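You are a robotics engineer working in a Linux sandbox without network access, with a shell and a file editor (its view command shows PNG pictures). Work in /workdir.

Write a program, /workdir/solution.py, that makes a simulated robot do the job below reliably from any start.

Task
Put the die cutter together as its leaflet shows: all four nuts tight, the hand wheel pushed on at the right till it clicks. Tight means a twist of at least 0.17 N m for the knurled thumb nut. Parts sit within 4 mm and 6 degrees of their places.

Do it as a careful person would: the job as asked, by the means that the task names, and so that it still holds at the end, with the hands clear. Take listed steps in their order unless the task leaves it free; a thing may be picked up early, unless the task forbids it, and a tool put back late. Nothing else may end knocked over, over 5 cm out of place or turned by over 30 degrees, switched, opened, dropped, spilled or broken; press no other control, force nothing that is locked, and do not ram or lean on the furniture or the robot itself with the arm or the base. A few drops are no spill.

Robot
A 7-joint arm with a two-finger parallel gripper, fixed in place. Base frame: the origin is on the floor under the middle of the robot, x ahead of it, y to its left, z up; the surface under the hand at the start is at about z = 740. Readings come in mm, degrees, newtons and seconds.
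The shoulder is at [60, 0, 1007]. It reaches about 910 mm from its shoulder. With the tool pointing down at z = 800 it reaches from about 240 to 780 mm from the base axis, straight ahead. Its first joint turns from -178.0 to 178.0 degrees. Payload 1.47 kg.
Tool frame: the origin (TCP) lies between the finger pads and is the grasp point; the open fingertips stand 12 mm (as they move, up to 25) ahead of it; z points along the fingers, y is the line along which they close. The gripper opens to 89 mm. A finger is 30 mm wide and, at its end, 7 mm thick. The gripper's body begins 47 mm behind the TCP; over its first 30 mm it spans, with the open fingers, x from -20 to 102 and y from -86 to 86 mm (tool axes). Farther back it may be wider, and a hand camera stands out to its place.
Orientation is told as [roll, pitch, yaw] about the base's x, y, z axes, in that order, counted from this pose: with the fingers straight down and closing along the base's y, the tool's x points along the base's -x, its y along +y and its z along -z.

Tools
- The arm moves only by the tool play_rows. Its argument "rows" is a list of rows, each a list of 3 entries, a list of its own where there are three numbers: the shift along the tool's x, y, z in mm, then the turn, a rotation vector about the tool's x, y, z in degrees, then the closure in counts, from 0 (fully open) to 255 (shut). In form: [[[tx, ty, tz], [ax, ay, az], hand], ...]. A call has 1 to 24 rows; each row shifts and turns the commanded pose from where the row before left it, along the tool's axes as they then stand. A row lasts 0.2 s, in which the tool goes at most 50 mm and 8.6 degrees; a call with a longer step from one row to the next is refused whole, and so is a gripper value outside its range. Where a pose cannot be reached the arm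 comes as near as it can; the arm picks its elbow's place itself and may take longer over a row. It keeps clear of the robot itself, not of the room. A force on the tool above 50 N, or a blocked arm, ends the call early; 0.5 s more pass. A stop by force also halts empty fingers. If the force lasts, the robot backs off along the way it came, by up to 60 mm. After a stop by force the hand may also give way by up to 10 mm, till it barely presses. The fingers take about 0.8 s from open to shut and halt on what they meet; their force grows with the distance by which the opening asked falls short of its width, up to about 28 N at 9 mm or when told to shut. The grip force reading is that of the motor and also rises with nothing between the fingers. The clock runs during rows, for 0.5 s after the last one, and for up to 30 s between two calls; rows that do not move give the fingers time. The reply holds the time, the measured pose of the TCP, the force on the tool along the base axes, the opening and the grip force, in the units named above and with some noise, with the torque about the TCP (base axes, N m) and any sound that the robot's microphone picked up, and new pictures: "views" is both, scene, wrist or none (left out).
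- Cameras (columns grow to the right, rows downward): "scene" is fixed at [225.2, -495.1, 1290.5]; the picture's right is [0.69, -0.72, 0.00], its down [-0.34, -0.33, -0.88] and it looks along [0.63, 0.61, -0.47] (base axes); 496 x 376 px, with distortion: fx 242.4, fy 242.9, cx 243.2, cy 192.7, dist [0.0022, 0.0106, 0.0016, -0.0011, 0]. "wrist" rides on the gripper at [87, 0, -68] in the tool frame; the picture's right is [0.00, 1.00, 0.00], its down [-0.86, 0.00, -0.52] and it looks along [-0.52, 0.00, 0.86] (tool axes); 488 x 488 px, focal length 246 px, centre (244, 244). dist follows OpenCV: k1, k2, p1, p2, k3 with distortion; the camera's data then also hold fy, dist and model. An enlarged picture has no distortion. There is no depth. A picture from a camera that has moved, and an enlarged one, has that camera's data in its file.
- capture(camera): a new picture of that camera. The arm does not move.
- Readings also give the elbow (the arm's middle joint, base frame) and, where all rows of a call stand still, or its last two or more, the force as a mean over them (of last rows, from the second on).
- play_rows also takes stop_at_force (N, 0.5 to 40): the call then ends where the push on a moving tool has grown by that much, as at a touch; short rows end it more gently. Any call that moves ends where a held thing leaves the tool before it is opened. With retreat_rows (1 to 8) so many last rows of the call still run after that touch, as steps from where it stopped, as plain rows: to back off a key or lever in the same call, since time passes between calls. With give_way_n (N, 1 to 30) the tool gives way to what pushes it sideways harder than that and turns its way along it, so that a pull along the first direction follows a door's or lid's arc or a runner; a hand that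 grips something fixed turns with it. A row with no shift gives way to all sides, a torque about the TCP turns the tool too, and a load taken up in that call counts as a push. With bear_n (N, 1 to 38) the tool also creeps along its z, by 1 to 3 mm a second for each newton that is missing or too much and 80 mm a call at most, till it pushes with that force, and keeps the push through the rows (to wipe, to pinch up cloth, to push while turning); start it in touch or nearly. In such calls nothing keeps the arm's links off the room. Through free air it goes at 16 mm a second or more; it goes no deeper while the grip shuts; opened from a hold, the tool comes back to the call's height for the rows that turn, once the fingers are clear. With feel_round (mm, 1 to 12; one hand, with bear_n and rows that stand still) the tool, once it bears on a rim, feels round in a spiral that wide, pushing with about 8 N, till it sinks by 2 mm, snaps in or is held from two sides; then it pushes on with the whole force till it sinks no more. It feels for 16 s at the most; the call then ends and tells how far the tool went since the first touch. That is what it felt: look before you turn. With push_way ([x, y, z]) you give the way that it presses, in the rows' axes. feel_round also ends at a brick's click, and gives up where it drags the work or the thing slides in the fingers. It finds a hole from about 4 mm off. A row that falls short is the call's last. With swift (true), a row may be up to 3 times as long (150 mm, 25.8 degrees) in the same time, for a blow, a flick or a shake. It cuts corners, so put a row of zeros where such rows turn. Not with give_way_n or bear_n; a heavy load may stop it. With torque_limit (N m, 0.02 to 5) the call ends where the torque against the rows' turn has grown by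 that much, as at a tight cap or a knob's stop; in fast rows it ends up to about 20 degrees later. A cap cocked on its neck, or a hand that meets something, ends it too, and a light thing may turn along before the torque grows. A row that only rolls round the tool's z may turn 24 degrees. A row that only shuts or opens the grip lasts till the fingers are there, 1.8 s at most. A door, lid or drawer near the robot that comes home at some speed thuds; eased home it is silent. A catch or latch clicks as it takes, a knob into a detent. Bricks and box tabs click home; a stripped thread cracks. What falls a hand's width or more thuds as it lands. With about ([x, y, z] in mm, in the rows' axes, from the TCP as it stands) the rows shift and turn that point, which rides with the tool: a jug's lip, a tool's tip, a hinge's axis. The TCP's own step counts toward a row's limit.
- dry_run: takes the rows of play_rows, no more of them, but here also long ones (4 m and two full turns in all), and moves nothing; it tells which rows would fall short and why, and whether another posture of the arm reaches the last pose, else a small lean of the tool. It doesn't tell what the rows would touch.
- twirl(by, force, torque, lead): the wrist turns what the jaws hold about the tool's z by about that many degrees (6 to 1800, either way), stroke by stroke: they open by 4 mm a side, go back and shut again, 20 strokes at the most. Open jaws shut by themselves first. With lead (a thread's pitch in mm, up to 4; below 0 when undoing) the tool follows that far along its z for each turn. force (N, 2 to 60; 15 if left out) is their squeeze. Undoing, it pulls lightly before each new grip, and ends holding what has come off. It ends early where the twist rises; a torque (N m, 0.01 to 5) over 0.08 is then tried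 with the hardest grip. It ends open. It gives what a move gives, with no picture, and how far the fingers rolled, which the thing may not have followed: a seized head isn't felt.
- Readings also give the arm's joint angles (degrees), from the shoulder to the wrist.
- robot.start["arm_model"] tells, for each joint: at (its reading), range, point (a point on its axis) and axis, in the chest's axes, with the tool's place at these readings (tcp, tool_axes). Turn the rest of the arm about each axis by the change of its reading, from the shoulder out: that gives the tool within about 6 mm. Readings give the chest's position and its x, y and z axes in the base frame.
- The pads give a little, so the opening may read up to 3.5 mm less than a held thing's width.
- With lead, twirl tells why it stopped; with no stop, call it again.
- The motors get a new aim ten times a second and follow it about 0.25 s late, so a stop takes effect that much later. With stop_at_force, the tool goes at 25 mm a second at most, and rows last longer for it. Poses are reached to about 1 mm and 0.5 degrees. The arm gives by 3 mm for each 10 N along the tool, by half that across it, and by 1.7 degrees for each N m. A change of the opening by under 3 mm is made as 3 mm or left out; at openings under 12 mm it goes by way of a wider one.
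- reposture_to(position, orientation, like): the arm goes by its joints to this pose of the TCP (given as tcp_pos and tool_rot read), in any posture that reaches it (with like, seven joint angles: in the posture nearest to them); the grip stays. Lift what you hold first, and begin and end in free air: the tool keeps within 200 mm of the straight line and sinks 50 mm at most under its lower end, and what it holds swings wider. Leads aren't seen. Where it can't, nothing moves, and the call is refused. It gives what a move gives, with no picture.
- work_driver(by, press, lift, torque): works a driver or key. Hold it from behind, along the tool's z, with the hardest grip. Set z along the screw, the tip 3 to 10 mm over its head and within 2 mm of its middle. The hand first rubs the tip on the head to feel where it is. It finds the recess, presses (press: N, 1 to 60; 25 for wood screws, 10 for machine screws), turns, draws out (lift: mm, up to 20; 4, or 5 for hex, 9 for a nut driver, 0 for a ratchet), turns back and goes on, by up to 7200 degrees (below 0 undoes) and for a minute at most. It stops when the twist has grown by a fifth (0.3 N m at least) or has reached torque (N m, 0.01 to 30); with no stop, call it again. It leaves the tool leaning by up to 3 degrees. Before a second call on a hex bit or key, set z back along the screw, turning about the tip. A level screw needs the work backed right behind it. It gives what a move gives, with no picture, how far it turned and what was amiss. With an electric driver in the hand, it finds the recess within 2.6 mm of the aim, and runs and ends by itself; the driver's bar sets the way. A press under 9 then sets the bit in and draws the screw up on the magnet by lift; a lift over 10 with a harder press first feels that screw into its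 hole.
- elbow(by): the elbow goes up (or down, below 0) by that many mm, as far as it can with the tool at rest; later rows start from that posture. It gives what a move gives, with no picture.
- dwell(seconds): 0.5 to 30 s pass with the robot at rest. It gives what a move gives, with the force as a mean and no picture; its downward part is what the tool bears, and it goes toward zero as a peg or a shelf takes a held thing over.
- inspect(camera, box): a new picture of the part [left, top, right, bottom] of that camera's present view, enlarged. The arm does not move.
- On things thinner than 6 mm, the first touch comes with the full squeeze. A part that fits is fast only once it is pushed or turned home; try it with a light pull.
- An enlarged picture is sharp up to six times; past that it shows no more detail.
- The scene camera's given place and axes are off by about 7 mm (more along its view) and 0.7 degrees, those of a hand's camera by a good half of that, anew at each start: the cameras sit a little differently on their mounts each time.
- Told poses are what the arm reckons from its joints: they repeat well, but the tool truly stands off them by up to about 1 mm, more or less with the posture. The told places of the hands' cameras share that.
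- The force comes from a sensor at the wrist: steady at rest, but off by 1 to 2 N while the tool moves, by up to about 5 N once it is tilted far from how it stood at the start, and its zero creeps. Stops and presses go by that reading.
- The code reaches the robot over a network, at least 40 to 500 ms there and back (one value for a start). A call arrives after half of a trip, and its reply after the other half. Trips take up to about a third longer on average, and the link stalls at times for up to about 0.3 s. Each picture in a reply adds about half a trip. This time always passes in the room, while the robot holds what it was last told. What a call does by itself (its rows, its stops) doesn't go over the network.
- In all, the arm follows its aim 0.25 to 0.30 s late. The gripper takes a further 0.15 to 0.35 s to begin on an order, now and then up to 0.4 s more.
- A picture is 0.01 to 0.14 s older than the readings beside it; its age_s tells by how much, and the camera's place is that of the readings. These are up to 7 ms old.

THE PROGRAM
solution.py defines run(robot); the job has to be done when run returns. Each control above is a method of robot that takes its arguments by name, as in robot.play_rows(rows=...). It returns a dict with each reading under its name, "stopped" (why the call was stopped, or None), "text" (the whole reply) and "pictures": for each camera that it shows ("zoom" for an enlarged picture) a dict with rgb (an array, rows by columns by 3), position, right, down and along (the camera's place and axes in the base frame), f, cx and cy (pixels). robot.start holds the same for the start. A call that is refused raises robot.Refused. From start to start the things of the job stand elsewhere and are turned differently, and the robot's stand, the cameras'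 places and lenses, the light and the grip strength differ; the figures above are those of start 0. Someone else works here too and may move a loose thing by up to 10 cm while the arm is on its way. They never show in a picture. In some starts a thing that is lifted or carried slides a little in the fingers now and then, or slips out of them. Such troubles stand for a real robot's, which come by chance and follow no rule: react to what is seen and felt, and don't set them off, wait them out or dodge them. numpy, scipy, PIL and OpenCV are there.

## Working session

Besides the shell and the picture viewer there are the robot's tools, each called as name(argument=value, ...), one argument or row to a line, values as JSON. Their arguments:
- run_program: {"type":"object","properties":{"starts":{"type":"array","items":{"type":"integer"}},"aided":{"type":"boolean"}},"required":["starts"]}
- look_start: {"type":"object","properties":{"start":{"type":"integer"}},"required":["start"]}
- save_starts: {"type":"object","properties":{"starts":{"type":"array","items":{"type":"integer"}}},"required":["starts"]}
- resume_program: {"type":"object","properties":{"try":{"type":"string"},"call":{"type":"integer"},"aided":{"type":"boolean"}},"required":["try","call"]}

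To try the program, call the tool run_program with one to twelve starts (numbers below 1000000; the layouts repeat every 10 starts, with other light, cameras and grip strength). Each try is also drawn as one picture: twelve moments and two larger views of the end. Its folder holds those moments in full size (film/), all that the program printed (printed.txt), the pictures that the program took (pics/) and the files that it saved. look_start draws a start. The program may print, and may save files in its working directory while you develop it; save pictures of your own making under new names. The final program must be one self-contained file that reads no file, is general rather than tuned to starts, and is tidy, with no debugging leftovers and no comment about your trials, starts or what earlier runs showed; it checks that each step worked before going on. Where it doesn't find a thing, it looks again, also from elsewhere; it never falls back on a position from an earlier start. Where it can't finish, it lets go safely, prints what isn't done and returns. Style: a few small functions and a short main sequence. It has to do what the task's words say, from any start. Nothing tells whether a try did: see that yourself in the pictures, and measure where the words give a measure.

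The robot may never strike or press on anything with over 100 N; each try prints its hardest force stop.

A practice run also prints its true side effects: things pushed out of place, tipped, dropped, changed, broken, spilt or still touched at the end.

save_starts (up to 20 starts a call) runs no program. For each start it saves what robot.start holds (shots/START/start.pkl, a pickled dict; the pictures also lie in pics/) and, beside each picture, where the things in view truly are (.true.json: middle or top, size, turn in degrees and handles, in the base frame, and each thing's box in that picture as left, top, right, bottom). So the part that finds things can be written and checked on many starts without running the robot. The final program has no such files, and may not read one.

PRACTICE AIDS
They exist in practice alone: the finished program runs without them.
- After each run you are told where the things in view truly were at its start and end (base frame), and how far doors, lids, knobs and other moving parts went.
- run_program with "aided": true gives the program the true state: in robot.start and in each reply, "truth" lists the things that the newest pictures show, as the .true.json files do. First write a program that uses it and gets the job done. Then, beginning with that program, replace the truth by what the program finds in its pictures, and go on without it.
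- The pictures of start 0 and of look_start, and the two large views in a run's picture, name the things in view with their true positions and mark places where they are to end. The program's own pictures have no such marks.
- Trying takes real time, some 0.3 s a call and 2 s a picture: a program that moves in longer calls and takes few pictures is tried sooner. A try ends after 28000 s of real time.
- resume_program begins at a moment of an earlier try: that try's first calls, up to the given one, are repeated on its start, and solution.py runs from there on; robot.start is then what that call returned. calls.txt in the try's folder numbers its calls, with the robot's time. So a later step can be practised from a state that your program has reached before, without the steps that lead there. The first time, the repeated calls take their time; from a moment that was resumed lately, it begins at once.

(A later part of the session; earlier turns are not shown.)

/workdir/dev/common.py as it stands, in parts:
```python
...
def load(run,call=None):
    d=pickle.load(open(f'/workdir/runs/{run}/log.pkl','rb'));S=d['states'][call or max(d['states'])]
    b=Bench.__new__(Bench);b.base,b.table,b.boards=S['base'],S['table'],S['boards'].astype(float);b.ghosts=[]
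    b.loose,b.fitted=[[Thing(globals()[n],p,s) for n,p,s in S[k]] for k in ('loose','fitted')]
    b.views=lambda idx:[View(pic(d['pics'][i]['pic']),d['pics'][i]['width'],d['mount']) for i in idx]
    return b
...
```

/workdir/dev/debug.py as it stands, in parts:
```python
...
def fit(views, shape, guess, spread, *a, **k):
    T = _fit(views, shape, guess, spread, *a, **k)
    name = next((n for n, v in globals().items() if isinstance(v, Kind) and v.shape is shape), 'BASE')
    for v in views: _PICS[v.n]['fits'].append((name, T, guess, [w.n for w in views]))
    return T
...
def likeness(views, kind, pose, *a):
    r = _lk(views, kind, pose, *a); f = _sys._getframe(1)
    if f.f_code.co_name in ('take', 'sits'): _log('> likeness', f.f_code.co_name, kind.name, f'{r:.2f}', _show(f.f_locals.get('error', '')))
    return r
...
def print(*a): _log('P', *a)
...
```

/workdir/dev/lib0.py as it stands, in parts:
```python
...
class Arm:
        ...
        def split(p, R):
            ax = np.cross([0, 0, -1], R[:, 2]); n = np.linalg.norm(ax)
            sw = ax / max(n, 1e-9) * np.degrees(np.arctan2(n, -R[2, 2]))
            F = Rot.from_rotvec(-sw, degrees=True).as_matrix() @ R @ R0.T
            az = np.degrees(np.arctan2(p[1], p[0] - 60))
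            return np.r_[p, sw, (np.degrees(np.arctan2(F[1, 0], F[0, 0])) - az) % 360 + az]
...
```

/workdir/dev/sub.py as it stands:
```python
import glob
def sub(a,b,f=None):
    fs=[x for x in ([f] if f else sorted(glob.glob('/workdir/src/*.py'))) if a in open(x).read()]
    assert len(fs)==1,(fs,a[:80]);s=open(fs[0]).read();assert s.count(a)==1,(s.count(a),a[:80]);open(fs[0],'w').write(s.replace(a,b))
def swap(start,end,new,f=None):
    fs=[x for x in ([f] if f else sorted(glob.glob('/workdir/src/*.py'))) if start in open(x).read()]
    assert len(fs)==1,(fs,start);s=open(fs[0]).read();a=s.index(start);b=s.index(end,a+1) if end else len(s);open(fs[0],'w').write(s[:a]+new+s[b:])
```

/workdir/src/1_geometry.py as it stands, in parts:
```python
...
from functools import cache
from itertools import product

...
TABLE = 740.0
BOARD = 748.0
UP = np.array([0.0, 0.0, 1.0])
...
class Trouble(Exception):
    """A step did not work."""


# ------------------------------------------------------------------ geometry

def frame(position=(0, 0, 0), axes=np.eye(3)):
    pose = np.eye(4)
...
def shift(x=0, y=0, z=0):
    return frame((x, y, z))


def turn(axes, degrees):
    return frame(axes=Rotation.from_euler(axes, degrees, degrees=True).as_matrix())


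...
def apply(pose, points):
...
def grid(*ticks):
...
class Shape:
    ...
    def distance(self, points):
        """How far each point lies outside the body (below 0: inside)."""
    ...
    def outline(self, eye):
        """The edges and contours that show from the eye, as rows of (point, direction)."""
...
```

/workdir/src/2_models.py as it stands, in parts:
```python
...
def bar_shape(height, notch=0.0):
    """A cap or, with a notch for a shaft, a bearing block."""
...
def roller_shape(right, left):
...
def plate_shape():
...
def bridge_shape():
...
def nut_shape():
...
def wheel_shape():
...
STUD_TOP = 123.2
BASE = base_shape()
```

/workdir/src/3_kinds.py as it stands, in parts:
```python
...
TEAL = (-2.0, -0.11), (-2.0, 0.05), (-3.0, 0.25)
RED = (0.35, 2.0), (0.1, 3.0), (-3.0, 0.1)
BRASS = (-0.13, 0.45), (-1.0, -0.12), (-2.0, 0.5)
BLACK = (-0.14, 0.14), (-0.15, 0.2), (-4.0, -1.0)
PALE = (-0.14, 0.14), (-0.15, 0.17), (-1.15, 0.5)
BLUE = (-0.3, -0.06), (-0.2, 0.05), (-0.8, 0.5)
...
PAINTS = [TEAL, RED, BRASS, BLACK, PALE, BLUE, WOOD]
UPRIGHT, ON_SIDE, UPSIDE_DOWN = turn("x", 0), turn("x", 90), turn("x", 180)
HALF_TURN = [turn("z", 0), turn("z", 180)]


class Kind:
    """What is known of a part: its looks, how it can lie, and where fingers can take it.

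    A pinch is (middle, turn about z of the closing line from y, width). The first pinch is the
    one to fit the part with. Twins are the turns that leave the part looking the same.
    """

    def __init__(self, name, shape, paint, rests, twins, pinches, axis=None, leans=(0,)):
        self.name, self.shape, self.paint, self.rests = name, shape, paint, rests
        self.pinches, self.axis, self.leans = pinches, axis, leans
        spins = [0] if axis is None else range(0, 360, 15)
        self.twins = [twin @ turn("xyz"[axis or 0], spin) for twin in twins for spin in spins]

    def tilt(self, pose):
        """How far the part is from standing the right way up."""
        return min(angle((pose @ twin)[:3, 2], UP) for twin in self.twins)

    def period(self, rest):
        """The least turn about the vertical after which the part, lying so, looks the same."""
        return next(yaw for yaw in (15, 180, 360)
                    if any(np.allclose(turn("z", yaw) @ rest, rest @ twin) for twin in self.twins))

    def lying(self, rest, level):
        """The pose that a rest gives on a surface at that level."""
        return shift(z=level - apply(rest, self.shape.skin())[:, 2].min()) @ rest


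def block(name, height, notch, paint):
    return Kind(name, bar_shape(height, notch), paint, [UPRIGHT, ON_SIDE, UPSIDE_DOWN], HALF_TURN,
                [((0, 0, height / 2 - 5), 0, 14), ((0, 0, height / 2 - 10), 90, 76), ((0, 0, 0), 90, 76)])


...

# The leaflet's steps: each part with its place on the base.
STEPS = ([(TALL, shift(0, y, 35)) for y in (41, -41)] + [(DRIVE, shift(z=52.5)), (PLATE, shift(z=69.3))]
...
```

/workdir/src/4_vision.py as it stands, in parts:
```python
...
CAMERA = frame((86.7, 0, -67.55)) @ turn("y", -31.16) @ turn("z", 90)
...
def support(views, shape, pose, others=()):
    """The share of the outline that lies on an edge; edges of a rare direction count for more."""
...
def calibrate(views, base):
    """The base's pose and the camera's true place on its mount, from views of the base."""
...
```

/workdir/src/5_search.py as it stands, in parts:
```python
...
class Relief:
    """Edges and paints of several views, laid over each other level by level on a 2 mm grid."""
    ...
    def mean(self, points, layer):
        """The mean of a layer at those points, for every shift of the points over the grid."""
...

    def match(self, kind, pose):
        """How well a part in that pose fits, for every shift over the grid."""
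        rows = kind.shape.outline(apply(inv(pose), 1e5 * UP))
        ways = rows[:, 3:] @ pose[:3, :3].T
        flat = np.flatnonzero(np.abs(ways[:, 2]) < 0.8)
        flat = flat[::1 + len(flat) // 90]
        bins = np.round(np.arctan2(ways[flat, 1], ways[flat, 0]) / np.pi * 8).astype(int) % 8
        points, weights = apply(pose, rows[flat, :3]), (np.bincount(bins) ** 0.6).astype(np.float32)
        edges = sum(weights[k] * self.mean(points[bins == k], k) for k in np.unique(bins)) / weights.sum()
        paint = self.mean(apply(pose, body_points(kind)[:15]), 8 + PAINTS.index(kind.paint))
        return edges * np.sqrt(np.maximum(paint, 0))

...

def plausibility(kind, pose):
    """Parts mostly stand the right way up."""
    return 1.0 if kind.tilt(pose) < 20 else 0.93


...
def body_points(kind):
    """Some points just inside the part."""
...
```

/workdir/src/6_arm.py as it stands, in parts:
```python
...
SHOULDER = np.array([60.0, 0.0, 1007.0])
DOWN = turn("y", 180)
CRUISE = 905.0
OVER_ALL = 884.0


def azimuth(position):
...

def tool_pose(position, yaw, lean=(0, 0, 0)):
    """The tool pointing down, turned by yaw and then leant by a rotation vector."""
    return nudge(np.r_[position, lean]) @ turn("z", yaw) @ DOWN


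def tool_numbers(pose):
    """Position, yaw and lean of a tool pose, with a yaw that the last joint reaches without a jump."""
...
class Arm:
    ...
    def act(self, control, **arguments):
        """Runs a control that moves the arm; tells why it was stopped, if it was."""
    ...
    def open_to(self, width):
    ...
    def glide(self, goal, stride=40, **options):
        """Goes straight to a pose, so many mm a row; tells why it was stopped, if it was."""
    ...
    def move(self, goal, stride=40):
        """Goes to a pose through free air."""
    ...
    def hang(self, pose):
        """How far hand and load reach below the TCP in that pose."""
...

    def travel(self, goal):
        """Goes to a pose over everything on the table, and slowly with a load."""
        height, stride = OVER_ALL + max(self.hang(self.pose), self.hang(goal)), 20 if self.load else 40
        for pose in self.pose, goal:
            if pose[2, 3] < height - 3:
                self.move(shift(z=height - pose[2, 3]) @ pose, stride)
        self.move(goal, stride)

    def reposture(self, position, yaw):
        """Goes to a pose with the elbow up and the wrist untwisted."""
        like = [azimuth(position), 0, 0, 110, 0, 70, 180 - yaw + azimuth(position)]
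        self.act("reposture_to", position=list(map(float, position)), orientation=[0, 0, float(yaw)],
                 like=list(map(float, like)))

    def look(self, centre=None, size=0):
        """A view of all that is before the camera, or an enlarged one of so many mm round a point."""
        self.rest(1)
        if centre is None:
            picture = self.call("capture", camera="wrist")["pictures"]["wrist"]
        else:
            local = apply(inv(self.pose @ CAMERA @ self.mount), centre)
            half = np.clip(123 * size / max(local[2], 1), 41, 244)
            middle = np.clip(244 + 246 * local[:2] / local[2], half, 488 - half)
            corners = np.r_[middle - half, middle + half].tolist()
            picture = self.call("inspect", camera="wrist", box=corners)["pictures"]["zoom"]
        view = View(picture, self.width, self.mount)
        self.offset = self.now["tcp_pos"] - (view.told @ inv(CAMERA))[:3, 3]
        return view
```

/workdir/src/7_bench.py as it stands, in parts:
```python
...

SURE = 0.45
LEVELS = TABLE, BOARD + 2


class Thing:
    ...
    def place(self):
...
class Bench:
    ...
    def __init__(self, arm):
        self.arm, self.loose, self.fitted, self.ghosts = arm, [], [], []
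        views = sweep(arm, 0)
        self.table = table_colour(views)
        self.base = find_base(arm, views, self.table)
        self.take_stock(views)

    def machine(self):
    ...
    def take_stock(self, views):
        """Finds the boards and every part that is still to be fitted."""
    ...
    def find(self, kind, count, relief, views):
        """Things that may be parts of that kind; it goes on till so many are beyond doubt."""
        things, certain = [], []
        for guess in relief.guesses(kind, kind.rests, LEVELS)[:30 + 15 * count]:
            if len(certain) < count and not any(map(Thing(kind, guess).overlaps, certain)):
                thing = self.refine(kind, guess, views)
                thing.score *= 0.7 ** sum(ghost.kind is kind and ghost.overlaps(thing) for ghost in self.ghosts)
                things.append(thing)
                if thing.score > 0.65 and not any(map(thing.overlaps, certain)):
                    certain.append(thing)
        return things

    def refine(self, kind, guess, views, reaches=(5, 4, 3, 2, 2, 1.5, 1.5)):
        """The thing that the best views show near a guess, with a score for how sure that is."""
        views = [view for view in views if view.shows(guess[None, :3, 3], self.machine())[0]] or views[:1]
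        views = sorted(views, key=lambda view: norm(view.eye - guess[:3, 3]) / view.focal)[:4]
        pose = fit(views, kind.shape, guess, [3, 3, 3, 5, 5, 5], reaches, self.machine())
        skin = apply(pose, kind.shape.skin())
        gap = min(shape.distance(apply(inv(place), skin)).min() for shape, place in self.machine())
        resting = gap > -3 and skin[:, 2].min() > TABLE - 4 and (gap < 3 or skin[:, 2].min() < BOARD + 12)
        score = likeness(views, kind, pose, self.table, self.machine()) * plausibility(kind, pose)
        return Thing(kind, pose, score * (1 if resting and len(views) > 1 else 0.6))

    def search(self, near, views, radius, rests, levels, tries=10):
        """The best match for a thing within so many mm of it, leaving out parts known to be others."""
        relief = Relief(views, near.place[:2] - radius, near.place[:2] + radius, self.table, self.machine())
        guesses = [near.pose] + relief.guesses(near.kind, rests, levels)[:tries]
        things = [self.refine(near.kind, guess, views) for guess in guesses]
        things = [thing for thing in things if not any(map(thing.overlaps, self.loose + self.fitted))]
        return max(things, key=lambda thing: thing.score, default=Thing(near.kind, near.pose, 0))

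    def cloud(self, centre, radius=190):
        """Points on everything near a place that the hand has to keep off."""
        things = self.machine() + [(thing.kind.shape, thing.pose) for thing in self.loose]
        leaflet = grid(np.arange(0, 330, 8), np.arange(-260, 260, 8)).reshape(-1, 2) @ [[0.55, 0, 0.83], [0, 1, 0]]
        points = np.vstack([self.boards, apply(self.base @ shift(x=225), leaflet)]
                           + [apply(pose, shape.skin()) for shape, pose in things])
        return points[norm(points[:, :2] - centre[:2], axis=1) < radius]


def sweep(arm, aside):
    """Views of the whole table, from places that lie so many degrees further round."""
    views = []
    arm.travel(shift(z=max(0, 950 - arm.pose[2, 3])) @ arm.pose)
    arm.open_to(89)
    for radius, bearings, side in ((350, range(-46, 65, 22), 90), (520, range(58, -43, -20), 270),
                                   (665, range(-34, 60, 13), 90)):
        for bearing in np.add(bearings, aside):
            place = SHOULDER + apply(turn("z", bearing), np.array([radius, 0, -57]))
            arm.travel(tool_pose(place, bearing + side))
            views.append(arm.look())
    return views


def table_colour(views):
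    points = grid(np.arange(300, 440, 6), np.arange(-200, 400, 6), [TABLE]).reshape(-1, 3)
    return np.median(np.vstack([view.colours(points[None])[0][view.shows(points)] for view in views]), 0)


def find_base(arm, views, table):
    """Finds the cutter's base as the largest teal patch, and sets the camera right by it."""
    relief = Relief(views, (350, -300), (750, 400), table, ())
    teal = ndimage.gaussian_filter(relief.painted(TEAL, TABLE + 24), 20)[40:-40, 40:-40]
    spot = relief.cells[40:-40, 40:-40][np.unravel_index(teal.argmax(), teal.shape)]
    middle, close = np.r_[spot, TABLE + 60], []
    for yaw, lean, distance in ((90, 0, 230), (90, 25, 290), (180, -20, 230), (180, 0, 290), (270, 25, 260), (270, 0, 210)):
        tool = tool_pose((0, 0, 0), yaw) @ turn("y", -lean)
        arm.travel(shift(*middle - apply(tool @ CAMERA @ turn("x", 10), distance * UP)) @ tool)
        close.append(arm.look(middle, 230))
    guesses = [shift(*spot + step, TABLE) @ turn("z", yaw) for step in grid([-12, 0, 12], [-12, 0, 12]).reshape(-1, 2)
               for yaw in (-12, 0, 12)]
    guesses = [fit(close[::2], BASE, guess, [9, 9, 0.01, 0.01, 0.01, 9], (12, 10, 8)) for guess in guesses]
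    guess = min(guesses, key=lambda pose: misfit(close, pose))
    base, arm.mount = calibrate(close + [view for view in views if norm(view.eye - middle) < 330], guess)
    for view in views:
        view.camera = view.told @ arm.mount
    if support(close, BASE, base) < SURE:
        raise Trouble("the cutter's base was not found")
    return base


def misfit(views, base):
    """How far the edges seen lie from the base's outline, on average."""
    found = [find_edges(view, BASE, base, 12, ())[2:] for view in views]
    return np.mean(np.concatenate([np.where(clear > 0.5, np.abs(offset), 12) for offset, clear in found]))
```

```bash
cd /workdir && python - <<'E'
import re,glob,collections,numpy as np
S=collections.defaultdict(list);T=collections.defaultdict(list);E=collections.defaultdict(list)
for f in glob.glob('runs/017*/log.txt'):
    for l in open(f):
        m=re.match(r'> search .*=> ([a-z ]+)\[.*\]s([\d.]+)',l)
        if m: S[m[1]].append(float(m[2]))
        m=re.match(r'> likeness sits ([a-z ]+) ([\d.]+) \[(.*)\]',l)
        if m:
            e=np.array(m[3].split(),float);T[m[1]].append(float(m[2]))
            if float(m[2])>.45:E[m[1]].append((round(np.linalg.norm(e[:3]),1),round(np.linalg.norm(e[3:]),1)))
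for k in S: print(k,'search',sorted(S[k])[:6],np.median(S[k]),'| sits',sorted(T[k])[:9],'| err',sorted(E[k])[-3:],sorted(e[1] for e in E[k])[-3:])
E
grep -h "TEXT" runs/017_start20/log.txt | sed -n 1,7p | cut -c1-700; cat shots/0/pics/*wrist.true.json | head -c 900
```

```text
tall block search [0.76, 0.85, 0.85, 0.86, 0.89, 0.89] 0.91 | sits [0.24, 0.26, 0.83, 0.84, 0.84, 0.84, 0.84, 0.85, 0.85] | err [(np.float64(1.1), np.float64(0.2)), (np.float64(1.3), np.float64(0.5)), (np.float64(1.4), np.float64(0.3))] [np.float64(0.5), np.float64(0.8), np.float64(0.8)]
drive roller search [0.82, 0.82, 0.83, 0.83, 0.84, 0.84] 0.835 | sits [0.8, 0.82, 0.83, 0.83, 0.84, 0.85, 0.88, 0.89] | err [(np.float64(0.9), np.float64(1.5)), (np.float64(1.0), np.float64(1.2)), (np.float64(1.3), np.float64(0.1))] [np.float64(1.2), np.float64(1.4), np.float64(1.5)]
cutting plate search [0.92, 0.93, 0.93, 0.93, 0.94, 0.95] 0.935 | sits [0.86, 0.86, 0.86, 0.86, 0.89, 0.94, 0.94, 0.95] | err [(np.float64(0.8), np.float64(0.4)), (np.float64(0.8), np.float64(0.6)), (np.float64(1.0), np.float64(0.4))] [np.float64(0.5), np.float64(0.6), np.float64(0.7)]
short block search [0.82, 0.82, 0.83, 0.84, 0.84, 0.85] 0.87 | sits [0.04, 0.06, 0.06, 0.06, 0.79, 0.79, 0.8, 0.82, 0.83] | err [(np.float64(0.9), np.float64(0.7)), (np.float64(1.0), np.float64(0.3)), (np.float64(1.2), np.float64(0.4))] [np.float64(0.5), np.float64(0.6), np.float64(0.7)]
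steel roller search [0.79, 0.8, 0.83, 0.84, 0.85, 0.85] 0.845 | sits [0.79, 0.82, 0.83, 0.84, 0.84, 0.86, 0.86, 0.9] | err [(np.float64(1.1), np.float64(0.2)), (np.float64(1.3), np.float64(0.7)), (np.float64(1.8), np.float64(0.2))] [np.float64(0.9), np.float64(0.9), np.float64(0.9)]
cap search [0.91, 0.91, 0.92, 0.93, 0.94, 0.94] 0.95 | sits [0.0, 0.0, 0.0, 0.0, 0.72, 0.74, 0.75, 0.75, 0.76] | err [(np.float64(0.6), np.float64(1.3)), (np.float64(0.7), np.float64(0.4)), (np.float64(0.8), np.float64(0.2))] [np.float64(0.5), np.float64(0.6), np.float64(1.3)]
bridge search [0.8, 0.8, 0.81, 0.81, 0.82, 0.83] 0.825 | sits [0.13, 0.16, 0.18, 0.22, 0.78, 0.78, 0.82, 0.82] | err [(np.float64(0.3), np.float64(0.3)), (np.float64(0.3), np.float64(0.3)), (np.float64(0.6), np.float64(0.3))] [np.float64(0.3), np.float64(0.3), np.float64(0.4)]
nut search [0.63, 0.64, 0.67, 0.69, 0.7, 0.72] 0.75 | sits [0.59, 0.6, 0.62, 0.62, 0.62, 0.63, 0.63, 0.63, 0.63] | err [(np.float64(1.1), np.float64(0.9)), (np.float64(1.2), np.float64(0.5)), (np.float64(1.3), np.float64(1.1))] [np.float64(1.3), np.float64(1.3), np.float64(1.6)]
hand wheel search [0.63, 0.74, 0.74, 0.75] 0.74 | sits [0.74, 0.76, 0.77, 0.77] | err [(np.float64(0.5), np.float64(0.6)), (np.float64(0.5), np.float64(0.6)), (np.float64(1.2), np.float64(0.3))] [np.float64(0.6), np.float64(0.6), np.float64(0.9)]
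  TEXT t: 878.6 | tcp_pos: [592.0, 70.2, 882.4] | tool_rot: [0.4, -0.1, 4.8] | wrist_force: [-0.1, -0.3, 0.3] | mean force: [-0.08, -0.09, 0.29] | wrist_torque: [0.04, 0.0, 0.0] | width: 34.0 | grasp_force: 0.1 | joint angles: [30.1, 19.2, -24.9, 108.7, 10.3, 54.1, 175.5] | elbow: [194.0, 52.0, 1268.1] | chest position: [0.2, -0.1, 1006.9] | chest axes: [[1.0, 0.0, 0.0], [0.0, 1.0, 0.0], [0.0, 0.0, 1.0]] | fingers rolled: 1080.0 | strokes: 7
  TEXT t: 940.2 | tcp_pos: [592.7, 70.4, 881.2] | tool_rot: [0.2, 0.2, 24.3] | wrist_force: [0.1, 0.0, 0.1] | mean force: [0.24, 0.0, 0.05] | wrist_torque: [-0.01, 0.03, 0.0] | width: 34.0 | grasp_force: 0.0 | joint angles: [24.9, 19.0, -19.1, 108.2, 7.7, 54.2, 158.0] | elbow: [196.0, 44.0, 1268.0] | chest position: [0.2, -0.1, 1006.9] | chest axes: [[1.0, 0.0, 0.0], [0.0, 1.0, 0.0], [0.0, 0.0, 1.0]] | fingers rolled: 880.0 | strokes: 6
  TEXT t: 974.9 | tcp_pos: [591.9, 70.5, 881.1] | tool_rot: [0.3, 0.5, -133.9] | wrist_force: [0.1, 0.2, 0.0] | mean force: [-0.06, 0.21, 0.05] | wrist_torque: [-0.04, 0.02, 0.0] | width: 34.0 | grasp_force: 0.0 | joint angles: [0.6, 17.5, 7.5, 109.5, -2.7, 52.6, -36.7] | elbow: [197.9, 8.1, 1271.0] | chest position: [0.2, -0.1, 1006.9] | chest axes: [[1.0, 0.0, 0.0], [0.0, 1.0, 0.0], [0.0, 0.0, 1.0]] | fingers rolled: 205.0 | strokes: 4 | stopped: the twist at the wrist rose to the torque asked for
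  TEXT t: 990.3 | tcp_pos: [591.4, 70.3, 881.2] | tool_rot: [0.1, 0.5, -168.5] | wrist_force: [0.0, 0.1, 0.0] | mean force: [0.09, 0.13, 0.03] | wrist_torque: [-0.02, 0.02, 0.0] | width: 34.4 | grasp_force: 0.1 | joint angles: [4.7, 17.4, 3.1, 109.5, -1.3, 52.6, -3.1] | elbow: [197.0, 14.1, 1271.1] | chest position: [0.2, -0.1, 1006.9] | chest axes: [[1.0, 0.0, 0.0], [0.0, 1.0, 0.0], [0.0, 0.0, 1.0]] | fingers rolled: 57.0 | strokes: 2 | stopped: the twist at the wrist rose to the torque asked for
  TEXT t: 998.0 | tcp_pos: [591.5, 70.8, 881.3] | tool_rot: [-0.3, 0.6, 131.8] | wrist_force: [0.1, 0.0, 0.2] | mean force: [0.03, 0.06, 0.07] | wrist_torque: [-0.01, 0.02, 0.0] | width: 33.7 | grasp_force: 0.0 | joint angles: [11.8, 17.4, -4.5, 109.6, 1.3, 52.6, 55.0] | elbow: [195.1, 24.1, 1271.0] | chest position: [0.2, -0.1, 1006.9] | chest axes: [[1.0, 0.0, 0.0], [0.0, 1.0, 0.0], [0.0, 0.0, 1.0]] | fingers rolled: 60.0 | strokes: 1
  TEXT t: 1011.1 | tcp_pos: [592.4, 69.7, 882.3] | tool_rot: [-0.1, -0.3, 120.4] | wrist_force: [0.1, 0.1, 0.1] | mean force: [0.22, -0.01, 0.05] | wrist_torque: [-0.02, 0.03, 0.0] | width: 34.0 | grasp_force: 0.0 | joint angles: [12.6, 17.8, -5.8, 108.6, 2.6, 53.7, 65.1] | elbow: [197.1, 25.1, 1269.9] | chest position: [0.2, -0.1, 1006.9] | chest axes: [[1.0, 0.0, 0.0], [0.0, 1.0, 0.0], [0.0, 0.0, 1.0]] | fingers rolled: 10.0 | strokes: 2 | stopped: the twist at the wrist rose to the torque asked for
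  TEXT t: 1023.2 | tcp_pos: [592.7, 69.3, 882.2] | tool_rot: [-0.1, -0.3, 117.7] | wrist_force: [0.1, 0.0, 0.0] | mean force: [0.09, 0.01, 0.0] | wrist_torque: [-0.01, 0.03, 0.0] | width: 33.3 | grasp_force: 0.0 | joint angles: [13.0, 17.9, -6.2, 108.6, 2.7, 53.7, 67.8] | elbow: [197.1, 26.0, 1270.0] | chest position: [0.2, -0.1, 1006.9] | chest axes: [[1.0, 0.0, 0.0], [0.0, 1.0, 0.0], [0.0, 0.0, 1.0]] | fingers rolled: 1.0 | strokes: 2 | stopped: the twist at the wrist rose to the torque asked for
{"time_s": 0.0, "things": [{"name": "tall bearing block", "centre": [717.0, 44.0, 763.0], "size": [14.0, 76.0, 46.0], "yaw": 137.0, "tilt": 0, "foot_top_z": [740.0, 786.0], "box": [187, 298, 226, 335]}, {"name": "tall bearing block", "centre": [707.0, -41.0, 763.0], "size": [14.0, 76.0, 46.0], "yaw": -48.0, "tilt": 0, "foot_top_z": [740.0, 786.0], "box": [139, 288, 182, 332]}, {"name": "short bearing block", "centre": [582.0, 503.0, 758.0], "size": [14.0, 76.0, 37.0], "yaw": 83.0, "tilt": 0, "foot_top_z": [740.0, 777.0], "box": [458, 228, 488, 280]}, {"name": "short bearing block", "centre": [391.0, 95.0, 758.0], "size": [14.0, 76.0, 37.0], "yaw": -34.0, "tilt": 0, "foot_top_z": [740.0, 777.0], "box": [197, 97, 259, 149]}, {"name": "bearing cap", "centre": [641.0, 382.0, 754.0], "size": [14.0, 76.0, 12.0], "yaw": 143.0, "tilt": 0, "foot_top_z": [748.0, 760.0], "box": [378, 265, 414, 295]
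```

```bash
cd /workdir && cp -r src tmp/src_017 && python - <<'E'
import sys; sys.path.insert(0,'dev')
from sub import *

# ---- kinds
sub('''    A pinch is (middle, turn about z of the closing line from y, width). The first pinch is the
    one to fit the part with. Twins are the turns that leave the part looking the same.''',
'''    A pinch is (middle, axis of the closing line, width); the first is the one to fit the part with.
    Rests are the ways it lies on a table. Twins are the turns that leave it looking the same.''')
swap('def block(name','# The leaflet','''def block(name, height, paint):
    top = height / 2
    return Kind(name, bar_shape(height, notch=10.5), paint, [UPRIGHT, ON_SIDE, UPSIDE_DOWN], HALF_TURN,
                [((0, 0, top - 5), "y", 14), ((0, 0, top - 10), "x", 76), ((0, 0, 0), "x", 76)]
                + [((x, 0, z), "y", 14) for x in (0, 26) for z in (top - 8, 8 - top)]
                + [((x, 0, 0), "z", height) for x in (0, 24)])


def roller(name, right, left, paint, twins):
    return Kind(name, roller_shape(right, left), paint, [UPRIGHT], twins,
                [((0, y, 0), "x", 28) for y in (0, 22, -22)], axis=1)


TALL = block("tall block", 46, TEAL)
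SHORT = block("short block", 37, PALE)
DRIVE = roller("drive roller", 64.3, 48.6, BLACK, [UPRIGHT])
STEEL = roller("steel roller", 49, 49, PALE, HALF_TURN)
CAP = Kind("cap", bar_shape(12), RED, [UPRIGHT, ON_SIDE], FLIPS,
           [((0, 0, 1.5), "y", 14), ((0, 0, 0), "x", 76), ((26, 0, 0), "y", 14)]
           + [((x, 0, 0), "z", 12) for x in (0, 26)])
PLATE = Kind("cutting plate", plate_shape(), BLUE, [UPRIGHT], FLIPS,
             [((x, 0, 0), "y", 58) for x in (0, 35, 58)] + [((x, 19, 0), "z", 6) for x in (0, 55)],
             leans=(0, 4, -4, 6, -6))
BRIDGE = Kind("bridge", bridge_shape(), TEAL, [UPRIGHT], HALF_TURN,
              [((0, 0, 4), "y", 12), ((0, 0, 4), "x", 50), ((0, 0, -11), "x", 76), ((0, 35, -11), "x", 76),
               ((0, 42, -11), "z", 5), ((29, 25, -11), "z", 5)])
NUT = Kind("nut", nut_shape(), BRASS, [UPRIGHT, turn("x", 35), ON_SIDE, UPSIDE_DOWN], [UPRIGHT],
           [((0, 0, 2.5), "y", 22), ((0, 0, 0), "z", 14)], axis=2)
WHEEL = Kind("hand wheel", wheel_shape(), RED, [UPRIGHT, ON_SIDE, turn("x", -90)], [UPRIGHT],
             [((0, -7, 0), "x", 54), ((0, 0, 18), "y", 15.4)], axis=1, leans=(20, -20))

''')
sub('''HALF_TURN = [turn("z", 0), turn("z", 180)]
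''','''HALF_TURN = [turn("z", 0), turn("z", 180)]
FLIPS = HALF_TURN + [turn("x", 180), turn("y", 180)]
''')
sub('''        return shift(z=level - apply(rest, self.shape.skin())[:, 2].min()) @ rest
''','''        return shift(z=level - self.lowest(rest)) @ rest

    def lowest(self, pose):
        return apply(pose, self.shape.skin())[:, 2].min()

    def tumbles(self):
        """All the ways the part may be tilted, about 20 degrees apart."""
        rests = [UPRIGHT]
        for angles in product((0, 90, *range(10, 360, 10)), (90, 180, *range(10, 180, 10))):
            rest = turn("zx", angles)
            if ((rest @ self.twins)[:, 2] @ np.array(rests)[:, 2].T).max() < np.cos(np.radians(17)):
                rests.append(rest)
        return rests
''')

# ---- search
swap('    def match(self','def plausibility','''    def match(self, kind, pose, levels):
        """How well a part in that pose fits, for each of those lifts and every shift over the grid."""
        rows = kind.shape.outline(apply(inv(pose), 1e5 * UP))
        ways = rows[:, 3:] @ pose[:3, :3].T
        flat = np.flatnonzero(np.abs(ways[:, 2]) < 0.8)
        flat = flat[::1 + len(flat) // 90]
        bins = np.round(np.arctan2(ways[flat, 1], ways[flat, 0]) / np.pi * 8).astype(int) % 8
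        weights = (np.bincount(bins) ** 0.6).astype(np.float32)
        points, inside = apply(pose, rows[flat, :3]), apply(pose, body_points(kind)[:15])
        edges = [sum(weights[k] * self.mean(points[bins == k] + z * UP, k) for k in set(bins)) for z in levels]
        paint = [self.mean(inside + z * UP, 8 + PAINTS.index(kind.paint)) for z in levels]
        return edges * np.sqrt(np.maximum(paint, 0)) / weights.sum()

    def guesses(self, kind, rests, levels):
        """Likely poses for a kind of part, the likeliest first."""
        found = []
        for rest in rests:
            poses = [turn("z", yaw) @ kind.lying(rest, 0) for yaw in range(0, kind.period(rest), 9)]
            best, choice, weight = 0, 0, plausibility(kind, rest)
            for k, pose in enumerate(poses):
                score = self.match(kind, pose, levels)
                best, choice = np.maximum(score, best), np.where(score > best, k, choice)
            for n, i, j in np.argwhere((best == ndimage.maximum_filter(best, (1, 7, 7))) & (best > 0.07)):
                pose = shift(*self.cells[i + 40, j + 40], levels[n]) @ poses[choice[n, i, j]]
                found.append((best[n, i, j] * weight, pose))
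        return [pose for _, pose in sorted(found, key=lambda entry: -entry[0])]


''')

# ---- arm
sub('''CRUISE = 905.0
OVER_ALL = 884.0
''','''OVER_STUDS = 884.0  # how high a load is carried
OVER_ALL = 910.0  # how high the empty fingers go, to clear a part that has fallen on the cutter
''')
sub('''def tool_pose(position''','''def polar(bearing, radius, z):
    return np.r_[SHOULDER[:2], z] + radius * turn("z", bearing)[:3, 0]


def tool_pose(position''')
swap('    def travel(self','    def look(self','''    def travel(self, goal):
        """Goes to a pose over everything on the table, and slowly with a load."""
        floor, stride = (OVER_STUDS, 20) if self.load else (OVER_ALL, 40)
        height = floor + max(self.hang(self.pose), self.hang(goal))
        if self.pose[2, 3] < height - 3:
            self.move(shift(z=height - self.pose[2, 3]) @ self.pose, stride)
        bearing = azimuth(self.pose[:3, 3])
        if not self.load and abs(self.now["joint angles"][0] - bearing) > 30:
            yaw = tool_numbers(self.pose)[3]
            self.glide(tool_pose(polar(bearing, 400, 1000), yaw))
            self.reposture(bearing, yaw)
        if goal[2, 3] < height - 3:
            self.move(shift(z=height - goal[2, 3]) @ goal, stride)
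        self.move(goal, stride)

    def reposture(self, bearing, yaw):
        """Stands the hand high over the table with the elbow straight up; it drifts aside in long moves."""
        self.act("reposture_to", position=polar(bearing, 400, 1000).tolist(), orientation=[0, 0, float(yaw)],
                 like=np.array([bearing, 0, 0, 110, 0, 70, 180 - yaw + bearing], float).tolist())

''')

# ---- bench
sub('''SURE = 0.45
''','''SURE, CERTAIN = 0.45, 0.65
''')
sub('thing.score > 0.65','thing.score > CERTAIN')
sub('''        self.arm, self.loose, self.fitted, self.ghosts = arm, [], [], []
        views = sweep(arm, 0)
        self.table = table_colour(views)
        self.base = find_base(arm, views, self.table)
        self.take_stock(views)
''','''        self.arm, self.base, self.table, self.boards = arm, None, None, None
        self.loose, self.fitted, self.ghosts, self.failed_grips = [], [], [], []

    def survey(self):
        """Finds the base and the parts."""
        for aside in 0, 6, -6:
            views = sweep(self.arm, aside)
            self.table = table_colour(views)
            self.base = find_base(self.arm, views, self.table)
            if self.base is not None:
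                return self.take_stock(views)
        raise Missing("the cutter's base was not found")
''')
swap('        skin = apply(pose, kind.shape.skin())\n        gap','    def cloud','''        score = likeness(views, kind, pose, self.table, self.machine()) * plausibility(kind, pose)
        return Thing(kind, pose, score * (1 if self.bears(kind, pose, 3) and len(views) > 1 else 0.6))

    def bears(self, kind, pose, slack):
        """Whether a part in that pose would lie on the table or the cutter, neither in it nor in the air."""
        skin, lowest = apply(pose, kind.shape.skin()), kind.lowest(pose)
        gap = min(shape.distance(apply(inv(place), skin)).min() for shape, place in self.machine())
        return gap > -slack and lowest > TABLE - 4 and (gap < slack or lowest < BOARD + 12)

    def best(self, kind, guesses, views):
        """The best match near any of the guesses, leaving out parts known to be others."""
        things = [self.refine(kind, guess, views) for guess in guesses]
        things = [thing for thing in things if not any(map(thing.overlaps, self.loose + self.fitted))]
        return max(things, key=lambda thing: thing.score, default=Thing(kind, guesses[0], 0))

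    def search(self, near, views, radius, tries):
        """The best match for a thing that lies on the table within so many mm of where it was."""
        relief = Relief(views, near.place[:2] - radius, near.place[:2] + radius, self.table, self.machine())
        return self.best(near.kind, [near.pose] + relief.guesses(near.kind, near.kind.rests, LEVELS)[:tries], views)

    def search_fallen(self, near, views, radius, tries):
        """The best match for a thing that may lie any way round, and on the cutter too."""
        relief = Relief(views, near.place[:2] - radius, near.place[:2] + radius, self.table, ())
        guesses = relief.guesses(near.kind, near.kind.tumbles(), np.arange(TABLE, TABLE + STUD_TOP + 8, 8))
        guesses = islice((guess for guess in guesses if self.bears(near.kind, guess, 6)), tries)
        return self.best(near.kind, [near.pose, *guesses], views)

''')
sub('from itertools import product','from itertools import islice, product')
sub('''    """A step did not work."""
''','''    """A step did not work."""


class Missing(Exception):
    """A thing is nowhere to be seen."""
''')
sub('''    arm.travel(shift(z=max(0, 950 - arm.pose[2, 3])) @ arm.pose)
    arm.open_to(89)
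''','')
sub('''            place = SHOULDER + apply(turn("z", bearing), np.array([radius, 0, -57]))
            arm.travel(tool_pose(place, bearing + side))
            views.append(arm.look())
''','''            views.append(arm.look_from(tool_pose(polar(bearing, radius, 950), bearing + side)))
''')
sub('''        return view

''','''        return view

    def look_from(self, pose, centre=None, size=0):
        """Goes to a pose with the empty hand and looks, with the fingers out of the way."""
        self.travel(pose)
        if self.closure:
            self.open_to(89)
        return self.look(centre, size)

''','/workdir/src/6_arm.py') if '        return view\n\n' in open('/workdir/src/6_arm.py').read() else open('/workdir/src/6_arm.py','a').write('''
    def look_from(self, pose, centre=None, size=0):
        """Goes to a pose with the empty hand and looks, with the fingers out of the way."""
        self.travel(pose)
        if self.closure:
            self.open_to(89)
        return self.look(centre, size)
''')
swap('    for yaw, lean, distance in','def misfit','''    for yaw, lean, distance in BASE_VIEWS:
        tool = tool_pose((0, 0, 0), yaw) @ turn("y", -lean)
        close.append(arm.look_from(shift(*middle - apply(tool @ CAMERA @ turn("x", 10), distance * UP)) @ tool,
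                                   middle, 230))
    guesses = [shift(*spot + (x, y), TABLE) @ turn("z", yaw) for x, y, yaw in product((-12, 0, 12), repeat=3)]
    guesses = [fit(close[::2], BASE, guess, [9, 9, 0.01, 0.01, 0.01, 9], (12, 10, 8)) for guess in guesses]
    guess = min(guesses, key=lambda pose: misfit(close, pose))
    base, mount = calibrate(close + [view for view in views if norm(view.eye - middle) < 330], guess)
    if support(close, BASE, base) > SURE:
        arm.mount = mount
        for view in views:
            view.camera = view.told @ mount
        return base


''')
sub('''LEVELS = TABLE, BOARD + 2
''','''LEVELS = TABLE, BOARD + 2
BASE_VIEWS = (90, 0, 230), (90, 25, 290), (180, -20, 230), (180, 0, 290), (270, 25, 260), (270, 0, 210)
''')
E
tail -22 src/6_arm.py; head -5 src/7_bench.py
```

```text
    def look(self, centre=None, size=0):
        """A view of all that is before the camera, or an enlarged one of so many mm round a point."""
        self.rest(1)
        if centre is None:
            picture = self.call("capture", camera="wrist")["pictures"]["wrist"]
        else:
            local = apply(inv(self.pose @ CAMERA @ self.mount), centre)
            half = np.clip(123 * size / max(local[2], 1), 41, 244)
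            middle = np.clip(244 + 246 * local[:2] / local[2], half, 488 - half)
            corners = np.r_[middle - half, middle + half].tolist()
            picture = self.call("inspect", camera="wrist", box=corners)["pictures"]["zoom"]
        view = View(picture, self.width, self.mount)
        self.offset = self.now["tcp_pos"] - (view.told @ inv(CAMERA))[:3, 3]
        return view

    def look_from(self, pose, centre=None, size=0):
        """Goes to a pose with the empty hand and looks, with the fingers out of the way."""
        self.travel(pose)
        if self.closure:
            self.open_to(89)
        return self.look(centre, size)


# ------------------------------------------------------------------ what is on the table

SURE, CERTAIN = 0.45, 0.65
LEVELS = TABLE, BOARD + 2
```

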